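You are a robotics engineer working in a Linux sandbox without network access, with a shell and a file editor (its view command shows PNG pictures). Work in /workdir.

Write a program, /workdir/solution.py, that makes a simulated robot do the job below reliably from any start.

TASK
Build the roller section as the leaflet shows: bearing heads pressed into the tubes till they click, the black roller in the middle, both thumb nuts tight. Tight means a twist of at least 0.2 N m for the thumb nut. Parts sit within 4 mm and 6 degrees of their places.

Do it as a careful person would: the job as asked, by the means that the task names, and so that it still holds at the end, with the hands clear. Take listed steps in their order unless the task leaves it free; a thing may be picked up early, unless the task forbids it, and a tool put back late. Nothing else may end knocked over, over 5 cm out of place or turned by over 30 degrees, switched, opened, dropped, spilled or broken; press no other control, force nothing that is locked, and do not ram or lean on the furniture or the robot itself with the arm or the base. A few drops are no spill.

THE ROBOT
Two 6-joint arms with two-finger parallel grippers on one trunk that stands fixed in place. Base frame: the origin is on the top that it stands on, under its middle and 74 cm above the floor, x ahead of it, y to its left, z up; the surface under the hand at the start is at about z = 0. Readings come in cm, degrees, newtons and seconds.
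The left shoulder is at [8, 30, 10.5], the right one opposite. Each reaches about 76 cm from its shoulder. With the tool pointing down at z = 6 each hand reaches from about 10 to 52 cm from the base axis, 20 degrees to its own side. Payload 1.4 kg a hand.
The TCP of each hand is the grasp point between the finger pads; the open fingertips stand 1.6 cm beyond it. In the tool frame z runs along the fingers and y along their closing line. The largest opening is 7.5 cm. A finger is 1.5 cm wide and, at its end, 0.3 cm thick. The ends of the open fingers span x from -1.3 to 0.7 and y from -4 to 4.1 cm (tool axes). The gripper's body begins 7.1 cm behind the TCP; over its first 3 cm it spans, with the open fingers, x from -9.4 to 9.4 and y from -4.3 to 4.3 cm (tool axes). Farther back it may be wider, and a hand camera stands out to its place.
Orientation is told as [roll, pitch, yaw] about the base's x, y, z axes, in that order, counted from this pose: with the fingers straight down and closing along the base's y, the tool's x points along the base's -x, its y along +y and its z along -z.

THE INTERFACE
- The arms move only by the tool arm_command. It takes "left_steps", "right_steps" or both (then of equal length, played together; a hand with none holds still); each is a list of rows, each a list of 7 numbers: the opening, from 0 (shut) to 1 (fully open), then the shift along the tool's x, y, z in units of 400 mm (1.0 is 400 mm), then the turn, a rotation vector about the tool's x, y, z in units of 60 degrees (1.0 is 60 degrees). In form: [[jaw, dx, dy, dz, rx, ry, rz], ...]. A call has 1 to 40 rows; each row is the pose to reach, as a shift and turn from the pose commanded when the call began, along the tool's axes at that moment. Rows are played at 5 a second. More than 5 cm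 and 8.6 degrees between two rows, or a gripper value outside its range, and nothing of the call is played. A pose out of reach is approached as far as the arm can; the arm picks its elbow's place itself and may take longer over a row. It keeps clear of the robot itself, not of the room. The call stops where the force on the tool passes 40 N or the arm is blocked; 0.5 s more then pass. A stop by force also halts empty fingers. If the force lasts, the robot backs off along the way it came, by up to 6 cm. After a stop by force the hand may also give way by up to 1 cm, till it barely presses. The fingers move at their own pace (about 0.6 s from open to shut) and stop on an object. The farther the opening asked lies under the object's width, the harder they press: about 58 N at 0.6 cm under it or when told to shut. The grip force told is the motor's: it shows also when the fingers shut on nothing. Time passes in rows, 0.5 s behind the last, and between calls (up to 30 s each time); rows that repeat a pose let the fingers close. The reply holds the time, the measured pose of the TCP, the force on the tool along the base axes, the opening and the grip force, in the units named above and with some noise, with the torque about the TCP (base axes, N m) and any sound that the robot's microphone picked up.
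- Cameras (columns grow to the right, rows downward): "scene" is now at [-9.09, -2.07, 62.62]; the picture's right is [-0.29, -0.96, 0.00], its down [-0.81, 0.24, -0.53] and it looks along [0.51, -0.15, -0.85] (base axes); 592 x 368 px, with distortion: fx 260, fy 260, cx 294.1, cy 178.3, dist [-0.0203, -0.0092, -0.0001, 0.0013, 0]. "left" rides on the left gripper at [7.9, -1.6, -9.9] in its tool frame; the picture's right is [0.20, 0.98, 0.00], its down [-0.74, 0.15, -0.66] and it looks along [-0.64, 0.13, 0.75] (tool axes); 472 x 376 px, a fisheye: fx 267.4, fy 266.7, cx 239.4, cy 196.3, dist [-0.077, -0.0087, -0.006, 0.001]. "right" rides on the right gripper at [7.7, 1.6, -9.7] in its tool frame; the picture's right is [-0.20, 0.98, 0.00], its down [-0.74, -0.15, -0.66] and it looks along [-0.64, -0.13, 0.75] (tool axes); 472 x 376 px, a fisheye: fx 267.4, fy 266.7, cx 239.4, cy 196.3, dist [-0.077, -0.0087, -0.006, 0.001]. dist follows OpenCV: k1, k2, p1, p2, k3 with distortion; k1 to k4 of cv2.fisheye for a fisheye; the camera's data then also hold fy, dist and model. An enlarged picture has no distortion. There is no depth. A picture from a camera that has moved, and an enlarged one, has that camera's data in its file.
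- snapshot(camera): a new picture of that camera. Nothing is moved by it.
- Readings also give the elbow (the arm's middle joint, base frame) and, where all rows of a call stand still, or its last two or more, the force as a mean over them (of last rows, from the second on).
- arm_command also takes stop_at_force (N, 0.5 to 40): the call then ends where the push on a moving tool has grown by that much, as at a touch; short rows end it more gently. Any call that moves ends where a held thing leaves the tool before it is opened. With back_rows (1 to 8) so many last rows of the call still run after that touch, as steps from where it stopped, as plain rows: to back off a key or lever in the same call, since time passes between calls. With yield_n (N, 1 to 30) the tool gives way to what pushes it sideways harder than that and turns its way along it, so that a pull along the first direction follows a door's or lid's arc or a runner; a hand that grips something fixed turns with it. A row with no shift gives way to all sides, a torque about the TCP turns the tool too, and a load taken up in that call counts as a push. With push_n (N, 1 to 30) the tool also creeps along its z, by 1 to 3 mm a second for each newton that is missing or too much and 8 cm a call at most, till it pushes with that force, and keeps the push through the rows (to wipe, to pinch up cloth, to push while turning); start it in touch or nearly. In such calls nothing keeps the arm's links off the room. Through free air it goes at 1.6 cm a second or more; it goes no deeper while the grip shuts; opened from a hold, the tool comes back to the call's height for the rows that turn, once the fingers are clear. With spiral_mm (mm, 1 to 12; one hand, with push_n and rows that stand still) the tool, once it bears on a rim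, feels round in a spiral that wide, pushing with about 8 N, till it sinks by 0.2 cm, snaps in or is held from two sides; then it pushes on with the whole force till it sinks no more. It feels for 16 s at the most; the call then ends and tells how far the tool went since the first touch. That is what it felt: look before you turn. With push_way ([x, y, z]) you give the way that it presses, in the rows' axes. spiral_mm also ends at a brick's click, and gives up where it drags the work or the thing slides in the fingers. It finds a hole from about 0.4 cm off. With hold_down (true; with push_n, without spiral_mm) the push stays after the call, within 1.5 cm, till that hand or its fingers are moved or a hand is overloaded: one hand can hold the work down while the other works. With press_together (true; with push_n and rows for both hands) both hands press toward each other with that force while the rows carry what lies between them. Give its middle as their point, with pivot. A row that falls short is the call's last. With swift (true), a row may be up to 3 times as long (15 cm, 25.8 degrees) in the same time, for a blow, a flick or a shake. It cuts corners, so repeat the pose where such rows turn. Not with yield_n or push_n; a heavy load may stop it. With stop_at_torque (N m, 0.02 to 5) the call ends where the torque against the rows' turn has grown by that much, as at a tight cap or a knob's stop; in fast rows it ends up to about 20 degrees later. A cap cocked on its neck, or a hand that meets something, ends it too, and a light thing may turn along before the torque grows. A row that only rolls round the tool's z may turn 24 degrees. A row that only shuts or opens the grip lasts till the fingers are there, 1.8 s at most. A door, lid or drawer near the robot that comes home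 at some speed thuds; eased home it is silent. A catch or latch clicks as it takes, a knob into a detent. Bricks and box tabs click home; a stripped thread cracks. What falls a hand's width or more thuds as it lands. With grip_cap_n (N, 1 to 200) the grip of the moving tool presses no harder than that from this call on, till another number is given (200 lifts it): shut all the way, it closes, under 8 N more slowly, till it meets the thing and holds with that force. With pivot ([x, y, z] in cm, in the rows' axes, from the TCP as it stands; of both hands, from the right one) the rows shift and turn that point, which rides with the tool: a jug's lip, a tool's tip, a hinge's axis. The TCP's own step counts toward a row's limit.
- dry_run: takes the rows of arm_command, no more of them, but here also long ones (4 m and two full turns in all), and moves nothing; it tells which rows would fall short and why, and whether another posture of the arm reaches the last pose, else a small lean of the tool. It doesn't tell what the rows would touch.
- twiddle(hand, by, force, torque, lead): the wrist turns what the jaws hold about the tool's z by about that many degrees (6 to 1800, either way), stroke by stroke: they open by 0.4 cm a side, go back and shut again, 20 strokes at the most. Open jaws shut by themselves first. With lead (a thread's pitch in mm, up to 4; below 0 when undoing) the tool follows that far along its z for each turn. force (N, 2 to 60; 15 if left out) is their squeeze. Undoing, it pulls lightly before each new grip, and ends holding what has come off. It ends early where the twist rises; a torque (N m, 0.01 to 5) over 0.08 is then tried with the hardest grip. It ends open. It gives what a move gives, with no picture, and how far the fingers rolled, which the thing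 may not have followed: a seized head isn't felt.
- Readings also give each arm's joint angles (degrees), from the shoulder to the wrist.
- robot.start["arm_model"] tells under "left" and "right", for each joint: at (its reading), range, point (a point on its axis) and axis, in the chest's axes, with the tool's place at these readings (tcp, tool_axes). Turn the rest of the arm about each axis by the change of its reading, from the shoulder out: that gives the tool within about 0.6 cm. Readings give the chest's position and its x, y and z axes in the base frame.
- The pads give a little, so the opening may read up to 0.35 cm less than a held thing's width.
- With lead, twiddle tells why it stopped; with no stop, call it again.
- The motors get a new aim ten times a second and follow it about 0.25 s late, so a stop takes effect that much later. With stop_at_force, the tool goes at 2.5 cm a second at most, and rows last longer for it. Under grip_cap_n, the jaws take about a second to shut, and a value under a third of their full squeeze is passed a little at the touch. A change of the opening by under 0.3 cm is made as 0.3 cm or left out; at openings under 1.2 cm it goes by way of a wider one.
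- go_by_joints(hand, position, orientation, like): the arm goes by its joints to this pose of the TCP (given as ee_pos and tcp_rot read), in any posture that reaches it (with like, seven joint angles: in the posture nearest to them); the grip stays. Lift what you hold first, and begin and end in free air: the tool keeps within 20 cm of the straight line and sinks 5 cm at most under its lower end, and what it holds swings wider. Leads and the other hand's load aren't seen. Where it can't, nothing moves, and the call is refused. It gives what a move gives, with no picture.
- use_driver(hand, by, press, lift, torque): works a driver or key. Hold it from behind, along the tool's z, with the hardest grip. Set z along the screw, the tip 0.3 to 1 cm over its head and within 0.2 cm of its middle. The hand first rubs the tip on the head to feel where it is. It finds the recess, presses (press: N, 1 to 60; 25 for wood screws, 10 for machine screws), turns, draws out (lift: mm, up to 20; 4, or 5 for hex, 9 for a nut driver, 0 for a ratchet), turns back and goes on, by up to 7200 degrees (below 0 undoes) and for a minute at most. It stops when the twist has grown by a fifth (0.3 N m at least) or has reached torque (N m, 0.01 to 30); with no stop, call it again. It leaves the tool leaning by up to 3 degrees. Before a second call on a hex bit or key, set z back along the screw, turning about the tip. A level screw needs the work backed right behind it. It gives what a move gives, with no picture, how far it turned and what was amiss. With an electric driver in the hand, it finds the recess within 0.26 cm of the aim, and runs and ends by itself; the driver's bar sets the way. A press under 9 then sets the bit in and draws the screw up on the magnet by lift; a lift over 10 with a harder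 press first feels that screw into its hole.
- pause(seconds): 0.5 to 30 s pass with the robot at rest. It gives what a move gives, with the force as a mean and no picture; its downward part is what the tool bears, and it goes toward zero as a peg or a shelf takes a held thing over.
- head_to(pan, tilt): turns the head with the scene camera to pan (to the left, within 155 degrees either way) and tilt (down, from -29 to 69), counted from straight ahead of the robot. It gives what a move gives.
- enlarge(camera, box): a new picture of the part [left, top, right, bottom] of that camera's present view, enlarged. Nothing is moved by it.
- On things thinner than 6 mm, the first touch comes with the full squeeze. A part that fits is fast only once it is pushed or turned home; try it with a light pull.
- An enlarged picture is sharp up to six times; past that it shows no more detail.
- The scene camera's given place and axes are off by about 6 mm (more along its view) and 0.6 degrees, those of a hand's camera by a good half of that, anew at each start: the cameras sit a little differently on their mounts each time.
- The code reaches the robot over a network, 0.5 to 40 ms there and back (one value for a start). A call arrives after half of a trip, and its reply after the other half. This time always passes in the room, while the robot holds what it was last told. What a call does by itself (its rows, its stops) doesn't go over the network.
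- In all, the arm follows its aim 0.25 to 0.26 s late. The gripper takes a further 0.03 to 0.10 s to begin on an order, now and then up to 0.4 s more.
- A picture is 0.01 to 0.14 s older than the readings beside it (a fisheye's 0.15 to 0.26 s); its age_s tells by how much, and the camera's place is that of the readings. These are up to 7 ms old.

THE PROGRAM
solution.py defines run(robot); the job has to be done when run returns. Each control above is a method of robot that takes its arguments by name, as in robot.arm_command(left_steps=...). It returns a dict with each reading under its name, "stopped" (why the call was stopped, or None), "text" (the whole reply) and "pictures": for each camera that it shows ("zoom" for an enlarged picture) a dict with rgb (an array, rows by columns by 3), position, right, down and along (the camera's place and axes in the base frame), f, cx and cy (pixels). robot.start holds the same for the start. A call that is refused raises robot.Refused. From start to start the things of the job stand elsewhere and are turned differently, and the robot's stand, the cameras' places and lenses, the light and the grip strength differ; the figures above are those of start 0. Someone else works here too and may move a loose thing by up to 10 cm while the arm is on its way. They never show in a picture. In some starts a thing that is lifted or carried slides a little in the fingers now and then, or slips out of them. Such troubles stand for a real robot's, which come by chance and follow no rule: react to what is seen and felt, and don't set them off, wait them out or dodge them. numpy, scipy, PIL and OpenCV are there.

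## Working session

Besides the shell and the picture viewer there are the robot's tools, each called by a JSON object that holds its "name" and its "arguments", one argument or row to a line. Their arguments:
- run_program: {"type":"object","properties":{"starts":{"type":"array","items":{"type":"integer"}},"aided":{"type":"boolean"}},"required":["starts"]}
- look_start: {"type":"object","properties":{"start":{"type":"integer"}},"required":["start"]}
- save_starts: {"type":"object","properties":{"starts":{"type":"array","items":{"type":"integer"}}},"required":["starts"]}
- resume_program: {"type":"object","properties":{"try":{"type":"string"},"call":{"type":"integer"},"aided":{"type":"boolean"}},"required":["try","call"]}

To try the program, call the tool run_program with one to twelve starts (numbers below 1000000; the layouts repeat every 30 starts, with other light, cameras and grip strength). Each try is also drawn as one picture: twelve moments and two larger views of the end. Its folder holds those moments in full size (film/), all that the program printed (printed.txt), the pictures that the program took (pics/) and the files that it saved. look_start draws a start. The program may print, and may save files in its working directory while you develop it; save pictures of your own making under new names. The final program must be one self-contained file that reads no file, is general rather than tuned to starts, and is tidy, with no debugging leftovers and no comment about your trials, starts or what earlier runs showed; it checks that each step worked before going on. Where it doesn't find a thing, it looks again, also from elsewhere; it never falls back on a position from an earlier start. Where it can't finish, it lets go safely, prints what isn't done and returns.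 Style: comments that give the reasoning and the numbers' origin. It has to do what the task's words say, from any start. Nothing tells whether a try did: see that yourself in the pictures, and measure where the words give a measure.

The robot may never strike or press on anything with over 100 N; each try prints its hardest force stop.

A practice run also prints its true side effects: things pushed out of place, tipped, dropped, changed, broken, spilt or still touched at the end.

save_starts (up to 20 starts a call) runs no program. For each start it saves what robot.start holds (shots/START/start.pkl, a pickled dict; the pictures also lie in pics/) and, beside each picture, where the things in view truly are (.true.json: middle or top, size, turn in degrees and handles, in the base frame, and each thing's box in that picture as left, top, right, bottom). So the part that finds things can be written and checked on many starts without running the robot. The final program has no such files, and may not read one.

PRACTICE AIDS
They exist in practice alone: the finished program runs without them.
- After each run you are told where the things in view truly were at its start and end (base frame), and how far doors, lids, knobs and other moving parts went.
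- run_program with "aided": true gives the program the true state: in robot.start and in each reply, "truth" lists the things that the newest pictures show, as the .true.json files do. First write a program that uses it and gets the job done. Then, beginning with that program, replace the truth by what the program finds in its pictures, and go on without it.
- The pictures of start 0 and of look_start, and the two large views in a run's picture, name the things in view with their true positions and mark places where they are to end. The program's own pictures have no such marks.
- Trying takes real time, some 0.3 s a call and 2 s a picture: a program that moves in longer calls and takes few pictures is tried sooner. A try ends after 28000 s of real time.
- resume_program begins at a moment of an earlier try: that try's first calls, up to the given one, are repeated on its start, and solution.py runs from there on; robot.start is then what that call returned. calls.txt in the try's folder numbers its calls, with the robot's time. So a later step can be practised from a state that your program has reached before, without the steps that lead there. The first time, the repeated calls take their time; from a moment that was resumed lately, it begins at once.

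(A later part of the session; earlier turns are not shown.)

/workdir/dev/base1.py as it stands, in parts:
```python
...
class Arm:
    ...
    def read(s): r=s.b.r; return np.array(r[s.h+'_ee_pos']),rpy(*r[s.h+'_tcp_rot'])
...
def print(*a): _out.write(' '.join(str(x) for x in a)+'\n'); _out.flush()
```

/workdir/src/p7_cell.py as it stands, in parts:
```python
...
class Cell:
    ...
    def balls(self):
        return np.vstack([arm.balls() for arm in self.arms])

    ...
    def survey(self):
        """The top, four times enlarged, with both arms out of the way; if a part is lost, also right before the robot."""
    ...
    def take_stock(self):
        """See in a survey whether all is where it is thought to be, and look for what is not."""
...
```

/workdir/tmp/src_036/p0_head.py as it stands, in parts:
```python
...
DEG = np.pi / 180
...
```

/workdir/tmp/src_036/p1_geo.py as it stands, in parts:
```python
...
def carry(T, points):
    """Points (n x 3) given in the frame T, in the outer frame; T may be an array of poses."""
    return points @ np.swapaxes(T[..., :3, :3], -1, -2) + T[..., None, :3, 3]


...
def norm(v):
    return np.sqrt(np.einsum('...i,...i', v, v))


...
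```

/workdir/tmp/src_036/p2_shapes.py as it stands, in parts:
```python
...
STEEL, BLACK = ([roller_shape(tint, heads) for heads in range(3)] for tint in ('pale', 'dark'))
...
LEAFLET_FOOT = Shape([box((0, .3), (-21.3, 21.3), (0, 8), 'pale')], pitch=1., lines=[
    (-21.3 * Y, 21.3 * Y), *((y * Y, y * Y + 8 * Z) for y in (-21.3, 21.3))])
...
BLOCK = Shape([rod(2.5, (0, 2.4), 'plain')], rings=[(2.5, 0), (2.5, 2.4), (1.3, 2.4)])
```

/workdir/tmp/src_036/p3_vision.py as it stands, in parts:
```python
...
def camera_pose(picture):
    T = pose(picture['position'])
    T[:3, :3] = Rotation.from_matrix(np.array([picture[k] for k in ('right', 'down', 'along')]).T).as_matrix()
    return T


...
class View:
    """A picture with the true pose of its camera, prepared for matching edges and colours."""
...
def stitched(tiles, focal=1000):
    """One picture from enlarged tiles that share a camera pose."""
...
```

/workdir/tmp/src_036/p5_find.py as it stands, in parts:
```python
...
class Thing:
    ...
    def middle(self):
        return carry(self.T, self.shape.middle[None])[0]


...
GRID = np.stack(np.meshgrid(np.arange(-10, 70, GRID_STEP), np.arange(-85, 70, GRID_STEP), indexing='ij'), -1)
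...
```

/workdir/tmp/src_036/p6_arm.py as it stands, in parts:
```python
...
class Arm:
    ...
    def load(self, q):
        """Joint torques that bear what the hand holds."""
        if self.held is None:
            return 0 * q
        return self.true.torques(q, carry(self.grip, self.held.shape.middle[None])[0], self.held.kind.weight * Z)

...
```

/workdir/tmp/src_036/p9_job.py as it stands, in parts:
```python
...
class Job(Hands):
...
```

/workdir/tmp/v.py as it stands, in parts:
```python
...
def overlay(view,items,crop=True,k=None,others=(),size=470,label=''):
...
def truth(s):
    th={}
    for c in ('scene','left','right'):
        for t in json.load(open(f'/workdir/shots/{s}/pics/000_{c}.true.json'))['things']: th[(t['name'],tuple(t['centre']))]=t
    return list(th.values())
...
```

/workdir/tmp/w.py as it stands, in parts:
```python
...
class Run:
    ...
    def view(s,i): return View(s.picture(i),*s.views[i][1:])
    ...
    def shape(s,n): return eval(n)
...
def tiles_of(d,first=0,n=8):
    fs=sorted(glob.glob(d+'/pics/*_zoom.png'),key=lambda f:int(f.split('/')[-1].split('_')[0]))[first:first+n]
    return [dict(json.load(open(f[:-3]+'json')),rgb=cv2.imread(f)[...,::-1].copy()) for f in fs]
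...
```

```bash
cd /workdir; sed -n 70,100p tmp/v.py; cat > tmp/s1.py <<'EOF'
exec(open('/workdir/tmp/w.py').read())
def first_survey(name,k=0):
    d=f'/workdir/runs/{name}'; s=int(name.split('start')[1]); t=tiles_of(d,8*k)
    class R: start=pickle.load(open(f'/workdir/shots/{s%30}/start.pkl','rb')); Refused=KeyError
    c=Job(R)
    for a in c.arms: a.motors=a.aim=np.array([105*a.side,15,-5,62,0,0])*DEG
    c.scene=camera_pose(t[0]); pic=stitched(t)
    c.survey=lambda: View(pic,c.scene,c.balls())
    return c,s%30
def true_error(thing,T=None):
    m=carry(thing.T if T is None else T,thing.shape.middle[None])[0]
    t=min([t for t in truth(S) if 'size' in t and 'board' not in t['name']],key=lambda t:norm(np.array(t['centre'])-m))
    return f"{t['name']} {(m-t['centre']).round(1)}"
def checkpoint(*a): pass
if __name__=='__main__' and sys.argv[0].endswith('s1.py'):
    for name in sys.argv[1:]:
        c,S=first_survey(name); print(name); c.take_stock(); v=c.survey()
        cv2.imwrite('/workdir/tmp/m.png',overlay(v,[(t.shape,t.T) for t in c.things],crop=False,size=1600))
EOF
OMP_NUM_THREADS=1 python tmp/s1.py 037_start21; python - <<'EOF'
import json
for s in range(30):
    t=json.load(open(f'/workdir/shots/{s}/pics/000_scene.true.json'))['things']
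    print(s,[(x['name'][:8],x['centre'][:2]) for x in t if x['name'] in('roller frame','rubber roller tube','bearing board')])
EOF
```

```text
    th={}
    for c in ('scene','left','right'):
        for t in json.load(open(f'/workdir/shots/{s}/pics/000_{c}.true.json'))['things']: th[(t['name'],tuple(t['centre']))]=t
    return list(th.values())
def tpose(t):
    n=t['name']; c=np.array(t['centre']); y=t.get('yaw',0)*DEG
    if n=='roller frame': return FRAME,pose(c*(1,1,0),(0,0,y+90*DEG))
    if n=='bearing head': return HEAD,pose(c-Z*(AXLE_TOP-PLUG)/2)
    if 'roller tube' in n: return (STEEL[0] if 'steel' in n else BLACK[0]),pose(c,(0,0,y))@spin(X,90*DEG)
    if n=='side guide': return GUIDE,pose(c,(0,0,y+90*DEG))@spin(Y,-90*DEG)
    if n=='thumb nut': return NUT,pose(c-Z*.9)
    if 'board' in n: return BOARD,pose(c*(1,1,0),(0,0,y+90*DEG))
    return None,None
class O:
    def __init__(s,shape,T): s.shape,s.T=shape,T
037_start21
frame 1.11 [39.49 -6.24  0.78] [ 0.99 -0.1   0.01]
found frame 0.82 [45.33 27.84  2.51] 
found black tube 1.33 [30.67 14.56  4.26] rubber roller tube [-0.   0.8  0.6]
found steel tube 1.25 [46.79 13.92  4.29] steel roller tube [0.2 0.8 0.6]
found steel tube 1.20 [38.75 14.25  4.23] steel roller tube [0.1 0.8 0.5]
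found side guide 1.34 [ 37.76 -39.66   3.25] side guide [0.1 0.8 0.9]
found side guide 1.30 [ 37.68 -45.13   3.28] side guide [0.1 0.9 0.9]
found bearing head 1.20 [ 27.03 -26.03   3.01] bearing head [ 0.5  0.4 -0.1]
found bearing head 1.16 [ 27.71 -35.23   3.05] bearing head [ 0.6  0.3 -0.1]
found bearing head 1.15 [ 39.81 -22.25   3.03] bearing head [ 0.8  0.5 -0.1]
found bearing head 1.13 [ 38.64 -33.03   2.93] bearing head [ 0.8  0.3 -0.2]
found bearing head 1.12 [ 47.32 -23.45   3.07] bearing head [ 0.9  0.5 -0. ]
found bearing head 1.11 [ 46.62 -33.03   3.15] bearing head [0.8 0.4 0.1]
found thumb nut 1.22 [37.68 26.86  2.44] thumb nut [0.2 1.  0.3]
found thumb nut 1.21 [36.2  33.43  2.5 ] thumb nut [0.1 0.9 0.4]
found frame 1.17 [ 37.45 -34.55   1.24] 
found frame 1.10 [38.62 19.79  1.1 ] 
0 [('roller f', [39.2, -6.9]), ('rubber r', [29.9, 14.0]), ('bearing ', [37.5, -35.5])]
1 [('roller f', [31.8, -12.8]), ('rubber r', [26.2, 8.2]), ('bearing ', [32.5, -40.5])]
2 [('roller f', [38.6, -9.0]), ('rubber r', [29.7, 15.0]), ('bearing ', [37.5, -35.5])]
3 [('roller f', [34.3, -4.5]), ('rubber r', [26.0, 19.7]), ('bearing ', [31.7, -31.1])]
4 [('roller f', [37.9, -7.1]), ('rubber r', [29.6, 16.1]), ('bearing ', [36.4, -36.0])]
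5 [('roller f', [38.2, -6.0]), ('rubber r', [29.8, 14.1]), ('bearing ', [37.3, -36.0])]
6 [('roller f', [28.5, -6.9]), ('rubber r', [24.8, 14.0]), ('bearing ', [32.5, -35.5])]
7 [('roller f', [35.5, -7.8]), ('rubber r', [29.8, 14.0]), ('bearing ', [37.1, -36.5])]
8 [('roller f', [31.5, -13.0]), ('rubber r', [25.9, 9.1]), ('bearing ', [32.5, -40.5])]
9 [('roller f', [33.5, -0.8]), ('rubber r', [26.3, 24.2]), ('bearing ', [32.5, -25.5])]
10 [('roller f', [35.0, -3.8]), ('rubber r', [26.2, 20.6]), ('bearing ', [32.5, -30.5])]
11 [('roller f', [34.4, -5.6]), ('rubber r', [30.2, 15.2]), ('bearing ', [36.0, -35.0])]
12 [('roller f', [39.7, 1.3]), ('rubber r', [29.8, 24.6]), ('bearing ', [36.6, -24.7])]
13 [('roller f', [37.2, -6.7]), ('rubber r', [24.5, 15.6]), ('bearing ', [31.2, -35.8])]
14 [('roller f', [25.7, -12.8]), ('rubber r', [30.1, 9.4])]
15 [('roller f', [28.0, -13.2]), ('rubber r', [30.6, 8.5])]
16 [('roller f', [34.0, 2.7]), ('rubber r', [29.8, 24.0]), ('bearing ', [37.5, -25.5])]
17 [('roller f', [37.4, 8.6]), ('rubber r', [29.8, 29.0]), ('bearing ', [37.0, -20.9])]
18 [('roller f', [25.9, 1.4]), ('rubber r', [29.8, 24.0]), ('bearing ', [37.5, -25.5])]
19 [('roller f', [36.9, -13.4]), ('rubber r', [29.8, 10.1]), ('bearing ', [37.5, -40.5])]
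20 [('roller f', [39.1, 3.7]), ('rubber r', [29.8, 24.0]), ('bearing ', [37.5, -25.5])]
21 [('roller f', [39.5, -7.0]), ('rubber r', [30.7, 13.8]), ('bearing ', [37.2, -35.3])]
22 [('roller f', [32.2, -11.9]), ('rubber r', [25.5, 8.5]), ('bearing ', [32.2, -40.1])]
23 [('roller f', [27.2, -6.4]), ('rubber r', [19.8, 14.0]), ('bearing ', [27.5, -35.5])]
24 [('roller f', [28.6, -2.7]), ('rubber r', [24.8, 19.0]), ('bearing ', [32.2, -31.2])]
25 [('roller f', [31.2, -3.1]), ('rubber r', [25.0, 18.1]), ('bearing ', [31.8, -31.3])]
26 [('roller f', [36.0, -5.7]), ('rubber r', [29.8, 14.0]), ('bearing ', [38.2, -35.1])]
27 [('roller f', [34.3, -4.7]), ('rubber r', [31.2, 14.6]), ('bearing ', [37.5, -35.5])]
28 [('roller f', [35.2, -3.2]), ('rubber r', [26.5, 19.4]), ('bearing ', [30.2, -30.4])]
29 [('roller f', [27.6, -6.7]), ('rubber r', [20.4, 14.5]), ('bearing ', [26.3, -34.7])]
```

View /workdir/tmp/m.png

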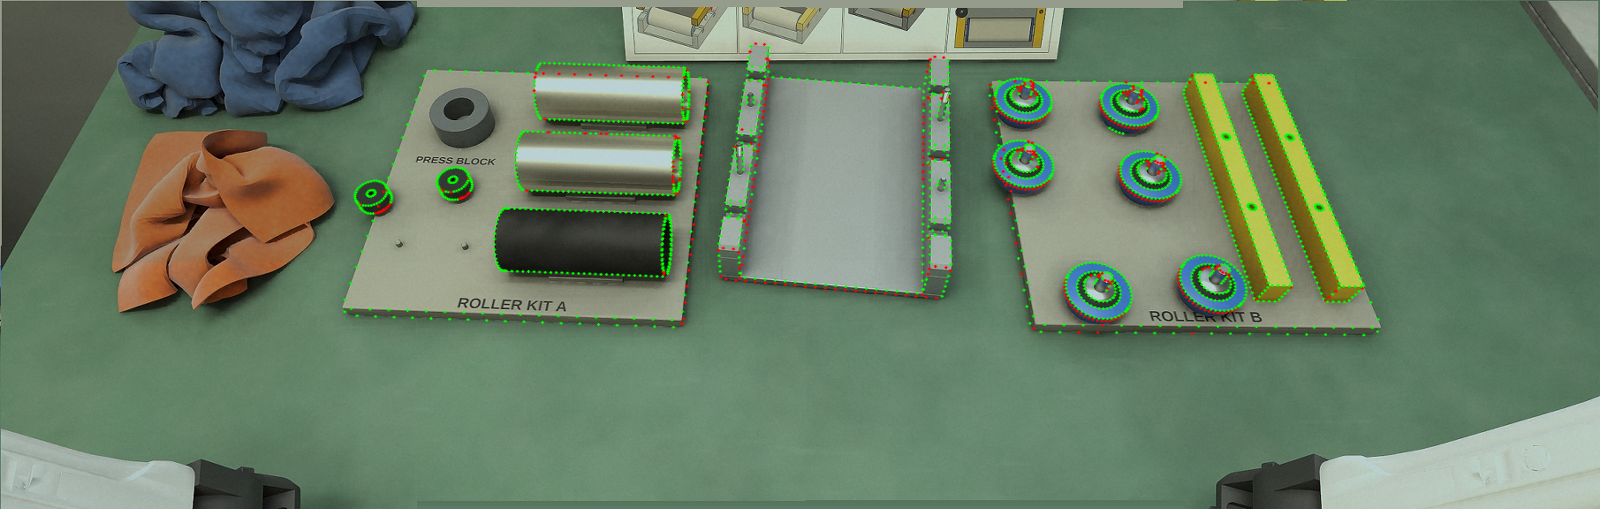

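```bash
cd /workdir; awk '{printf "%s:%s:%s ", $1,int($2),substr($4,1,4)}' runs/037_start21/calls.txt | cut -c1-3500; echo; ls runs/037_start21/pics | grep png | tr '\n' ' '
```

```text
1:1:head 2:1:snap 3:1:go_b 4:6:arm_ 5:7:go_b 6:11:arm_ 7:11:enla 8:11:enla 9:11:enla 10:11:enla 11:11:enla 12:11:enla 13:11:enla 14:11:enla 15:46:arm_ 16:47:paus 17:47:snap 18:51:arm_ 19:52:paus 20:52:snap 21:56:arm_ 22:57:paus 23:57:snap 24:60:arm_ 25:61:paus 26:61:snap 27:67:arm_ 28:68:paus 29:68:snap 30:76:arm_ 31:77:paus 32:77:snap 33:81:arm_ 34:82:paus 35:83:snap 36:86:arm_ 37:87:paus 38:87:snap 39:95:arm_ 40:95:enla 41:95:enla 42:95:enla 43:95:enla 44:96:enla 45:96:enla 46:96:enla 47:96:enla 48:96:enla 49:96:enla 50:96:enla 51:96:enla 52:103:arm_ 53:104:paus 54:104:snap 55:106:arm_ 56:107:paus 57:107:snap 58:111:arm_ 59:112:paus 60:112:snap 61:115:arm_ 62:117:paus 63:117:snap 64:119:arm_ 65:120:paus 66:120:snap 67:125:arm_ 68:126:paus 69:126:snap 70:131:arm_ 71:132:paus 72:132:snap 73:135:arm_ 74:136:paus 75:136:snap 76:143:arm_ 77:143:enla 78:143:enla 79:143:enla 80:143:enla 81:143:enla 82:143:enla 83:143:enla 84:143:enla 85:143:enla 86:143:enla 87:143:enla 88:143:enla 89:153:arm_ 90:154:paus 91:154:enla 92:158:arm_ 93:159:arm_ 94:160:go_b 95:165:arm_ 96:165:enla 97:165:enla 98:165:enla 99:165:enla 100:165:enla 101:165:enla 102:165:enla 103:165:enla 104:165:enla 105:165:enla 106:165:enla 107:165:enla 108:179:go_b 109:182:arm_ 110:183:paus 111:183:enla 112:186:arm_ 113:188:arm_ 114:188:go_b 115:192:arm_ 116:192:enla 117:192:enla 118:192:enla 119:192:enla 120:192:enla 121:192:enla 122:192:enla 123:192:enla 124:192:enla 125:192:enla 126:192:enla 127:193:enla 128:202:enla 129:202:enla 130:202:enla 131:203:enla 132:203:enla 133:203:enla 134:203:enla 135:203:enla 136:203:enla 137:203:enla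 138:203:enla 139:203:enla 140:217:go_b 141:221:arm_ 142:222:paus 143:222:enla 144:224:arm_ 145:226:arm_ 146:227:arm_ 147:228:arm_ 148:231:arm_ 149:232:paus 150:232:enla 151:235:arm_ 152:242:arm_ 153:243:paus 154:243:enla 155:246:arm_ 156:247:paus 157:248:enla 158:256:arm_ 159:257:paus 160:257:enla 161:260:arm_ 162:261:paus 163:261:enla 164:265:arm_ 165:267:arm_ 166:268:arm_ 167:269:go_b 168:271:arm_ 169:271:go_b 170:277:arm_ 171:277:enla 172:277:enla 173:277:enla 174:277:enla 175:277:enla 176:278:enla 177:278:enla 178:278:enla 179:278:enla 180:278:enla 181:278:enla 182:278:enla 183:296:arm_ 184:297:paus 185:297:enla 186:299:arm_ 187:301:arm_ 188:302:arm_ 189:302:arm_ 190:303:arm_ 191:305:arm_ 192:308:arm_ 193:309:paus 194:309:snap 195:315:arm_ 196:316:paus 197:316:snap 198:319:arm_ 199:320:arm_ 200:322:arm_ 201:323:arm_ 202:327:arm_ 203:328:paus 204:328:enla 205:329:arm_ 206:330:arm_ 207:331:arm_ 208:332:arm_ 209:333:arm_ 210:334:arm_ 211:338:arm_ 212:339:paus 213:339:enla 214:340:arm_ 215:342:arm_ 216:343:arm_ 217:345:arm_ 218:346:arm_ 219:349:arm_ 220:354:arm_ 221:357:arm_ 222:358:paus 223:358:snap 224:367:arm_ 225:368:paus 226:368:snap 227:371:arm_ 228:372:arm_ 229:373:arm_ 230:375:arm_ 231:376:arm_ 232:377:arm_ 233:380:arm_ 234:388:arm_ 235:392:arm_ 236:393:paus 237:393:enla 238:395:arm_ 239:396:arm_ 240:398:arm_ 241:399:arm_ 242:400:arm_ 243:401:arm_ 244:404:arm_ 245:405:paus 246:405:enla 247:412:arm_ 248:413:paus 249:413:enla 250:415:arm_ 251:417:arm_ 252:418:arm_ 253:421:arm_ 254:422:paus 255:422:enla 256:430:arm_ 257:431:paus 258:431:enla 259:433:arm_ 260:434:arm_ 261:437:arm_ 262:438:arm_ 263:443:arm_ 264:444:paus 265:444:enla 266:446:arm_ 267:447:arm_ 268:448:arm_ 269:450:arm_ 270:451:paus 271:451:enla 272:453:arm_ 273:454:arm_ 274:455:arm_ 275:457:arm_ 276:459:arm_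 277:461:arm_ 278:467:arm_ 279:470:arm_ 280:471:paus 281:471:enla 282:473:arm

000_left.png 000_right.png 000_scene.png 002_scene.png 008_zoom.png 009_zoom.png 010_zoom.png 011_zoom.png 013_zoom.png 014_zoom.png 015_zoom.png 016_zoom.png 020_left.png 024_left.png 028_left.png 031_left.png 035_left.png 039_left.png 043_left.png 047_left.png 050_zoom.png 051_zoom.png 052_zoom.png 053_zoom.png 054_zoom.png 055_zoom.png 056_zoom.png 057_zoom.png 058_zoom.png 059_zoom.png 060_zoom.png 061_zoom.png 065_right.png 068_right.png 072_right.png 076_right.png 079_right.png 083_right.png 087_right.png 090_right.png 093_zoom.png 094_zoom.png 095_zoom.png 096_zoom.png 097_zoom.png 098_zoom.png 099_zoom.png 100_zoom.png 101_zoom.png 102_zoom.png 103_zoom.png 104_zoom.png 108_zoom.png 114_zoom.png 115_zoom.png 116_zoom.png 117_zoom.png 118_zoom.png 119_zoom.png 120_zoom.png 121_zoom.png 122_zoom.png 123_zoom.png 124_zoom.png 125_zoom.png 130_zoom.png 136_zoom.png 137_zoom.png 138_zoom.png 139_zoom.png 140_zoom.png 141_zoom.png 142_zoom.png 143_zoom.png 144_zoom.png 145_zoom.png 146_zoom.png 147_zoom.png 148_zoom.png 150_zoom.png 151_zoom.png 152_zoom.png 153_zoom.png 154_zoom.png 155_zoom.png 156_zoom.png 157_zoom.png 158_zoom.png 159_zoom.png 160_zoom.png 165_zoom.png 173_zoom.png 178_zoom.png 181_zoom.png 185_zoom.png 188_zoom.png 197_zoom.png 198_zoom.png 199_zoom.png 200_zoom.png 201_zoom.png 202_zoom.png 203_zoom.png 204_zoom.png 205_zoom.png 206_zoom.png 207_zoom.png 208_zoom.png 212_zoom.png 221_left.png 225_left.png 232_zoom.png 242_zoom.png 253_left.png 256_left.png 268_zoom.png 278_zoom.png 281_zoom.png 288_zoom.png 291_zoom.png 299_zoom.png 305_zoom.png 316_zoom.png 322_zoom.png 323_zoom.png 324_zoom.png 325_zoom.png 326_zoom.png 327_zoom.png 328_zoom.png 329_zoom.png 330_zoom.png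 331_zoom.png 332_zoom.png 333_zoom.png 340_zoom.png 341_zoom.png 342_zoom.png 343_zoom.png 344_zoom.png 345_zoom.png 346_zoom.png 347_zoom.png 348_zoom.png 349_zoom.png 350_zoom.png 351_zoom.png 357_zoom.png 358_zoom.png 359_zoom.png 360_zoom.png 361_zoom.png 362_zoom.png 363_zoom.png 364_zoom.png 365_zoom.png 366_zoom.png 367_zoom.png 368_zoom.png 375_zoom.png 376_zoom.png 377_zoom.png 378_zoom.png 379_zoom.png 380_zoom.png 381_zoom.png 382_zoom.png 383_zoom.png 384_zoom.png 385_zoom.png 386_zoom.png 392_zoom.png 393_zoom.png 394_zoom.png 395_zoom.png 396_zoom.png 397_zoom.png 398_zoom.png 399_zoom.png 400_zoom.png 401_zoom.png 402_zoom.png 403_zoom.png 410_zoom.png 411_zoom.png 412_zoom.png 413_zoom.png 414_zoom.png 415_zoom.png 416_zoom.png 417_zoom.png 418_zoom.png 419_zoom.png 420_zoom.png 421_zoom.png 428_zoom.png 436_zoom.png 437_zoom.png 438_zoom.png 439_zoom.png 440_zoom.png 441_zoom.png 442_zoom.png 443_zoom.png 444_zoom.png 445_zoom.png 446_zoom.png 447_zoom.png 
```

```bash
cd /workdir; cat > tmp/mos.py <<'EOF'
import cv2,glob,numpy as np,sys
d=sys.argv[1]; ims=[]
for n in sys.argv[2:]:
    f=glob.glob(f'/workdir/runs/{d}/pics/{int(n):03d}_*.png')[0]; im=cv2.imread(f); k=min(400/im.shape[1],320/im.shape[0]); im=cv2.resize(im,None,fx=k,fy=k,interpolation=cv2.INTER_AREA)
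    M=np.zeros((320,400,3),np.uint8); M[:im.shape[0],:im.shape[1]]=im[:320,:400]; cv2.putText(M,n,(3,16),0,.6,(255,0,255),2); ims.append(M)
while len(ims)%4: ims.append(ims[0]*0)
cv2.imwrite('/workdir/tmp/m.png',np.vstack([np.hstack(ims[i:i+4]) for i in range(0,len(ims),4)]))
EOF
python tmp/mos.py 037_start21 108 130 165 173 178 181 185 188 212 221 225 428; for k in 1 2 3 4; do OMP_NUM_THREADS=1 python - <<EOF
import sys; sys.argv=['x']
exec(open('/workdir/tmp/s1.py').read())
RANDOM=np.random.default_rng($k)
c,S=first_survey('037_start21'); L=[]
def note(*a):
    if a[0]=='found' and ('tube' in a[1] or a[1]=='frame'): print(a[1],round(a[2],2),a[3],a[4])
c.take_stock(); print()
EOF
done
```

```text
frame 0.73 [ 26.63 -25.74   2.35] 
black tube 1.33 [30.66 14.55  4.26] rubber roller tube [-0.   0.8  0.6]
steel tube 0.92 [ 56.83 -20.71   2.1 ] bearing head [10.4  3.2 -1. ]
steel tube 0.89 [30.05 -5.31  3.39] roller frame [-9.4  1.7 -1. ]
frame 1.17 [ 37.44 -34.55   1.24] 
frame 1.05 [38.85 20.02  0.48] 

frame 0.73 [ 27.32 -34.84   2.37] 
black tube 1.33 [30.67 14.56  4.25] rubber roller tube [-0.   0.8  0.5]
steel tube 0.91 [ 56.63 -24.14   2.28] bearing head [10.2 -0.2 -0.8]
steel tube 0.84 [30.19 -5.11  3.2 ] roller frame [-9.3  1.9 -1.2]
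frame 1.17 [ 37.45 -34.55   1.24] 
frame 1.06 [38.67 19.85  0.89] 

frame 0.73 [ 26.63 -25.75   2.35] 
black tube 1.33 [30.67 14.56  4.25] rubber roller tube [-0.   0.8  0.6]
steel tube 0.96 [ 56.75 -24.29   2.18] bearing head [10.3 -0.4 -0.9]
steel tube 0.86 [36.32 13.9   5.14] steel roller tube [-2.4  0.5  1.4]
frame 1.17 [ 37.44 -34.55   1.24] 
frame 1.07 [38.65 19.83  0.95] 

frame 0.73 [ 26.63 -25.75   2.35] 
black tube 1.33 [30.67 14.56  4.25] rubber roller tube [-0.   0.8  0.5]
steel tube 0.97 [ 56.77 -24.3    2.16] bearing head [10.4 -0.4 -0.9]
steel tube 0.87 [36.13 13.82  5.37] steel roller tube [-2.6  0.4  1.7]
frame 1.17 [ 37.44 -34.55   1.24] 
frame 1.05 [38.82 20.    0.52] 
```

View /workdir/tmp/m.png

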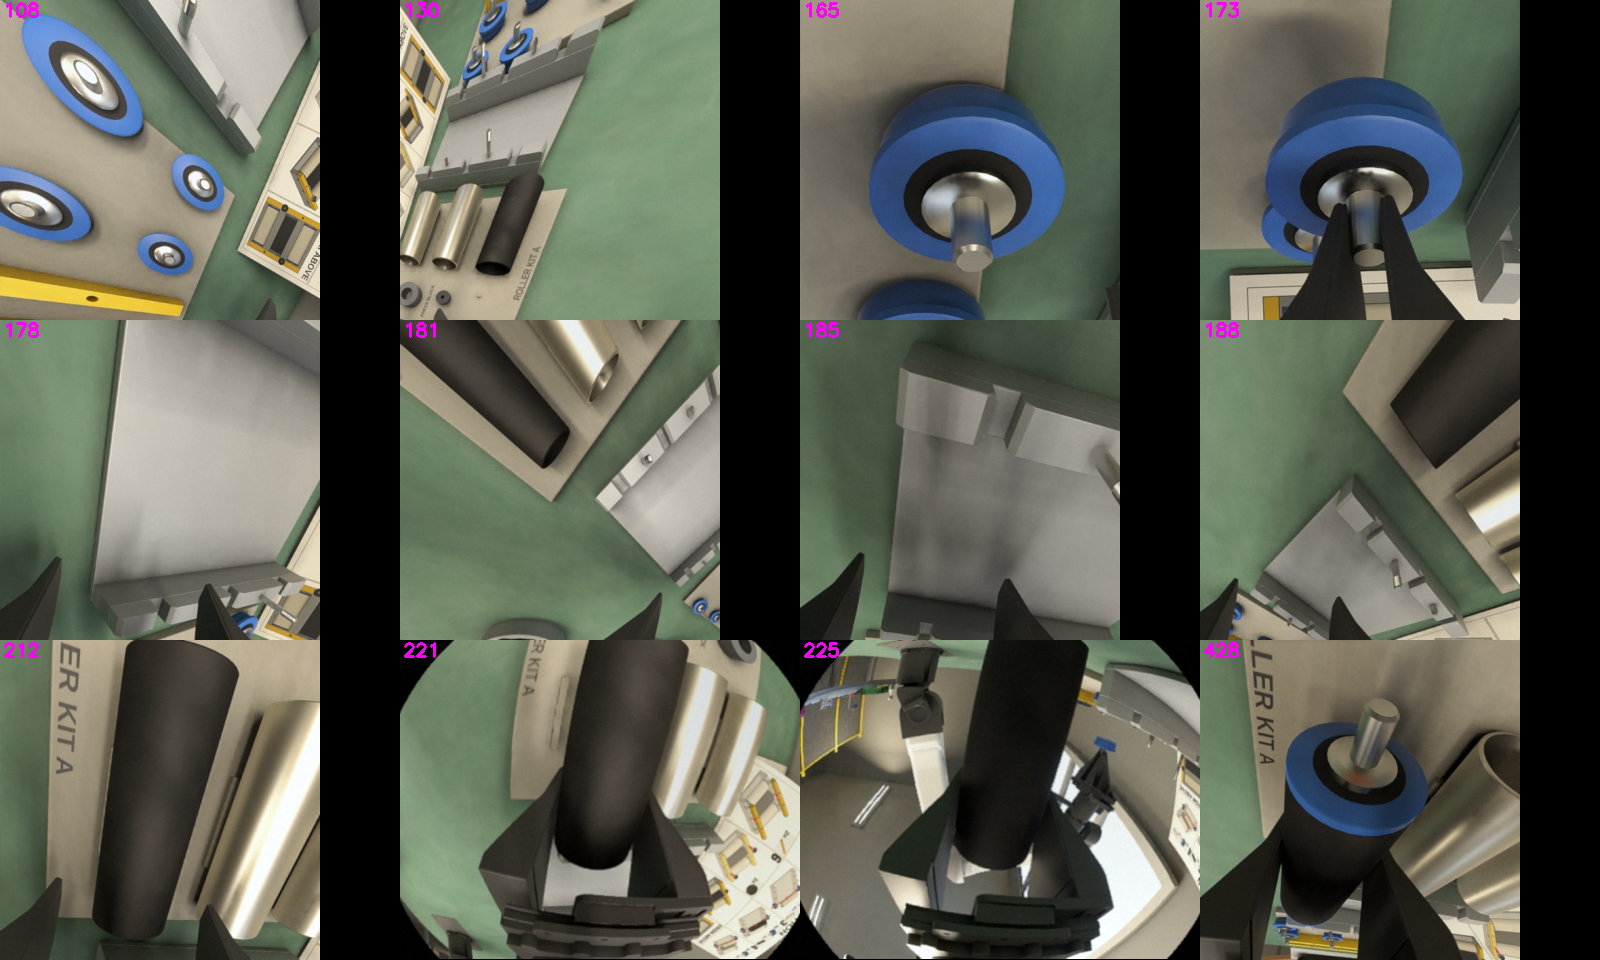

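```bash
cd /workdir; cat > tmp/s2.py <<'EOF'
import sys; name=sys.argv[1]; seed=int(sys.argv[2]); sys.argv=['x']
exec(open('/workdir/tmp/s1.py').read())
RANDOM=np.random.default_rng(seed)
c,S=first_survey(name)
_find=find; _mm=match_map
def match_map(view,shape,*a):
    sc=_mm(view,shape,*a)
    if shape in (STEEL[0],LEAFLET_FOOT,BLOCK):
        best=np.float32(sc.max(0)); peaks=np.argwhere((best >= cv2.dilate(best, np.ones((7, 7)))) & (best > .5))
        for i,j in peaks[np.argsort(-best[tuple(peaks.T)])][:24]: print('   peak',GRID[i,j],round(float(best[i,j]),2),sc[:,i,j].argmax())
        if shape is STEEL[0]:
            im=cv2.applyColorMap(np.uint8(np.clip(best/1.2,0,1)*255)[::-1,::-1],cv2.COLORMAP_JET); im=cv2.resize(im,None,fx=2.4,fy=2.4)
            p=cv2.resize(np.uint8(view.colours['pale'])*255,(im.shape[1],im.shape[1]*view.rgb.shape[0]//view.rgb.shape[1]))
            cv2.imwrite('/workdir/tmp/m.png',np.vstack([im,np.dstack([p]*3)]))
    return sc
def find(view,shape,*a):
    r=_find(view,shape,*a)
    if shape is LEAFLET_FOOT: print('leaflet',[(round(t.score,2),t.T[:3,3]) for t in r])
    return r
c.take_stock()
EOF
OMP_NUM_THREADS=1 python tmp/s2.py 037_start21 1
```

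```text
Traceback (most recent call last):
  File "/workdir/tmp/s2.py", line 4, in <module>
    c,S=first_survey(name)
        ~~~~~~~~~~~~^^^^^^
  File "<string>", line 3, in first_survey
IndexError: list index out of range
```

View /workdir/tmp/m.png

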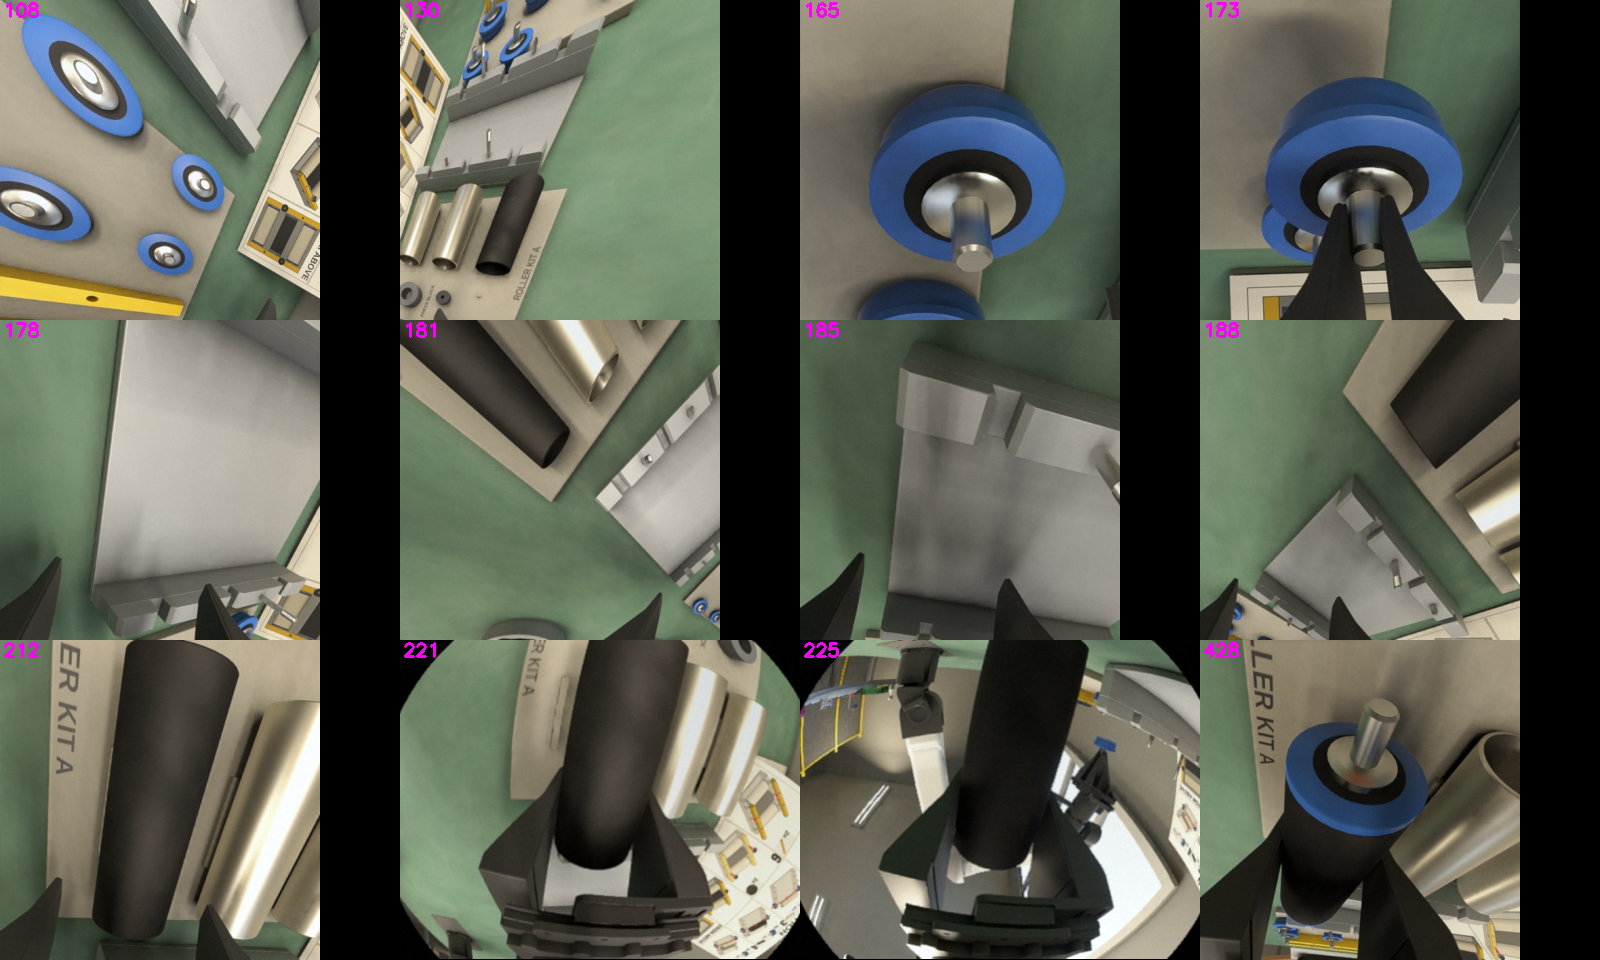

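```bash
cd /workdir; sed -i 's/name=sys.argv\[1\]/NAME=sys.argv[1]/; s/first_survey(name)/first_survey(NAME)/' tmp/s2.py; OMP_NUM_THREADS=1 python tmp/s2.py 037_start21 1
```

```text
frame 1.11 [39.5  -6.24  0.76] [ 0.99 -0.1   0.01]
   peak [56.5  -7.25] 1.12 8
   peak [39.   27.25] 1.01 6
   peak [39.75  7.25] 1.01 8
   peak [ 30.  -17.5] 1.01 4
   peak [37.5  7.5] 1.01 5
   peak [ 30. -15.] 1.0 4
   peak [40.75  9.  ] 0.99 3
   peak [ 28.75 -17.25] 0.99 4
   peak [39.25  8.5 ] 0.98 3
   peak [ 28.75 -19.  ] 0.98 4
   peak [35.25  8.25] 0.98 1
   peak [44.25 27.  ] 0.96 7
   peak [43.5   8.75] 0.96 7
   peak [32.25  9.25] 0.95 6
   peak [ 30.  -20.5] 0.95 4
   peak [41.5  28.25] 0.95 7
   peak [41.75  7.  ] 0.95 11
   peak [39.5 28.5] 0.95 4
   peak [43.5 28.5] 0.95 4
   peak [28.   27.75] 0.94 6
   peak [40.   5.5] 0.94 8
   peak [30.5  8.5] 0.94 8
   peak [31.    6.25] 0.94 10
   peak [45.25 28.75] 0.94 6
leaflet [(np.float64(0.72), array([37.91,  7.34,  0.09]))]
   peak [57.5  39.25] 0.74 0
   peak [ 26.5  -25.75] 0.72 0
   peak [ 56.5  -20.25] 0.68 0
   peak [ 46.5  -23.25] 0.66 0
   peak [57.25 50.  ] 0.64 0
   peak [48.5 53.5] 0.63 0
   peak [ 56.5 -23.5] 0.63 0
   peak [ 26.5 -34. ] 0.63 0
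   peak [29.    9.25] 0.62 0
   peak [ 56.5  -22.25] 0.62 0
   peak [57.25 56.5 ] 0.61 0
   peak [ 56.5 -26. ] 0.6 0
   peak [36.5   8.75] 0.6 0
   peak [47.5  47.75] 0.59 0
   peak [ 46.   -32.75] 0.59 0
   peak [ 39.25 -22.  ] 0.59 0
   peak [53.25 48.  ] 0.58 0
   peak [56.   50.75] 0.58 0
   peak [35.25  8.5 ] 0.58 0
   peak [37.5   8.75] 0.58 0
   peak [55.75 41.  ] 0.58 0
   peak [ 26.25 -44.  ] 0.57 0
   peak [49.   52.25] 0.56 0
   peak [34.75 10.25] 0.56 0
found frame 0.73 [ 26.63 -25.74   2.35] 
found black tube 1.33 [30.66 14.55  4.26] rubber roller tube [-0.   0.8  0.6]
   peak [30.5  -5.25] 1.02 17
   peak [ 55.75 -24.25] 0.99 18
   peak [38.  12.5] 0.91 17
   peak [38.  13.5] 0.91 17
   peak [39.5  14.75] 0.9 18
   peak [ 55.75 -20.  ] 0.9 18
   peak [30. -8.] 0.89 16
   peak [27.5 13. ] 0.89 18
   peak [36.25 12.75] 0.85 18
   peak [33.25 -5.5 ] 0.83 17
   peak [ 55.75 -21.  ] 0.83 18
   peak [34.75 -5.5 ] 0.83 17
   peak [39.5  12.75] 0.81 17
   peak [36.25 14.  ] 0.8 18
   peak [30.75 -2.75] 0.8 17
   peak [36.5 14. ] 0.8 18
   peak [ 31.5 -40.5] 0.8 0
   peak [36.75 -5.25] 0.8 19
   peak [34.25 12.5 ] 0.8 17
   peak [30.25 13.  ] 0.79 18
   peak [25.75 12.75] 0.78 19
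   peak [34.5  14.25] 0.78 17
   peak [ 32.75 -29.25] 0.78 29
   peak [ 55.75 -13.75] 0.77 18
found steel tube 0.92 [ 56.83 -20.71   2.1 ] bearing head [10.4  3.2 -1. ]
found steel tube 0.89 [30.05 -5.31  3.39] roller frame [-9.4  1.7 -1. ]
found side guide 1.34 [ 37.76 -39.66   3.25] side guide [0.1 0.8 0.9]
found side guide 1.30 [ 37.9  -45.34   3.  ] side guide [0.3 0.7 0.6]
found bearing head 1.20 [ 27.03 -26.03   3.01] bearing head [ 0.5  0.4 -0.1]
found bearing head 1.16 [ 27.71 -35.23   3.04] bearing head [ 0.6  0.3 -0.1]
found bearing head 1.15 [ 39.81 -22.25   3.03] bearing head [ 0.8  0.5 -0.1]
found bearing head 1.13 [ 38.63 -33.03   2.93] bearing head [ 0.8  0.3 -0.2]
found bearing head 1.12 [ 47.32 -23.45   3.07] bearing head [ 0.9  0.4 -0. ]
found bearing head 1.11 [ 46.62 -33.03   3.15] bearing head [0.8 0.4 0.1]
found thumb nut 1.22 [37.5  26.75  2.66] thumb nut [0.  0.9 0.6]
found thumb nut 1.21 [36.2  33.43  2.5 ] thumb nut [0.1 0.9 0.4]
found frame 1.17 [ 37.44 -34.55   1.24] 
found frame 1.05 [38.85 20.02  0.48] 
```

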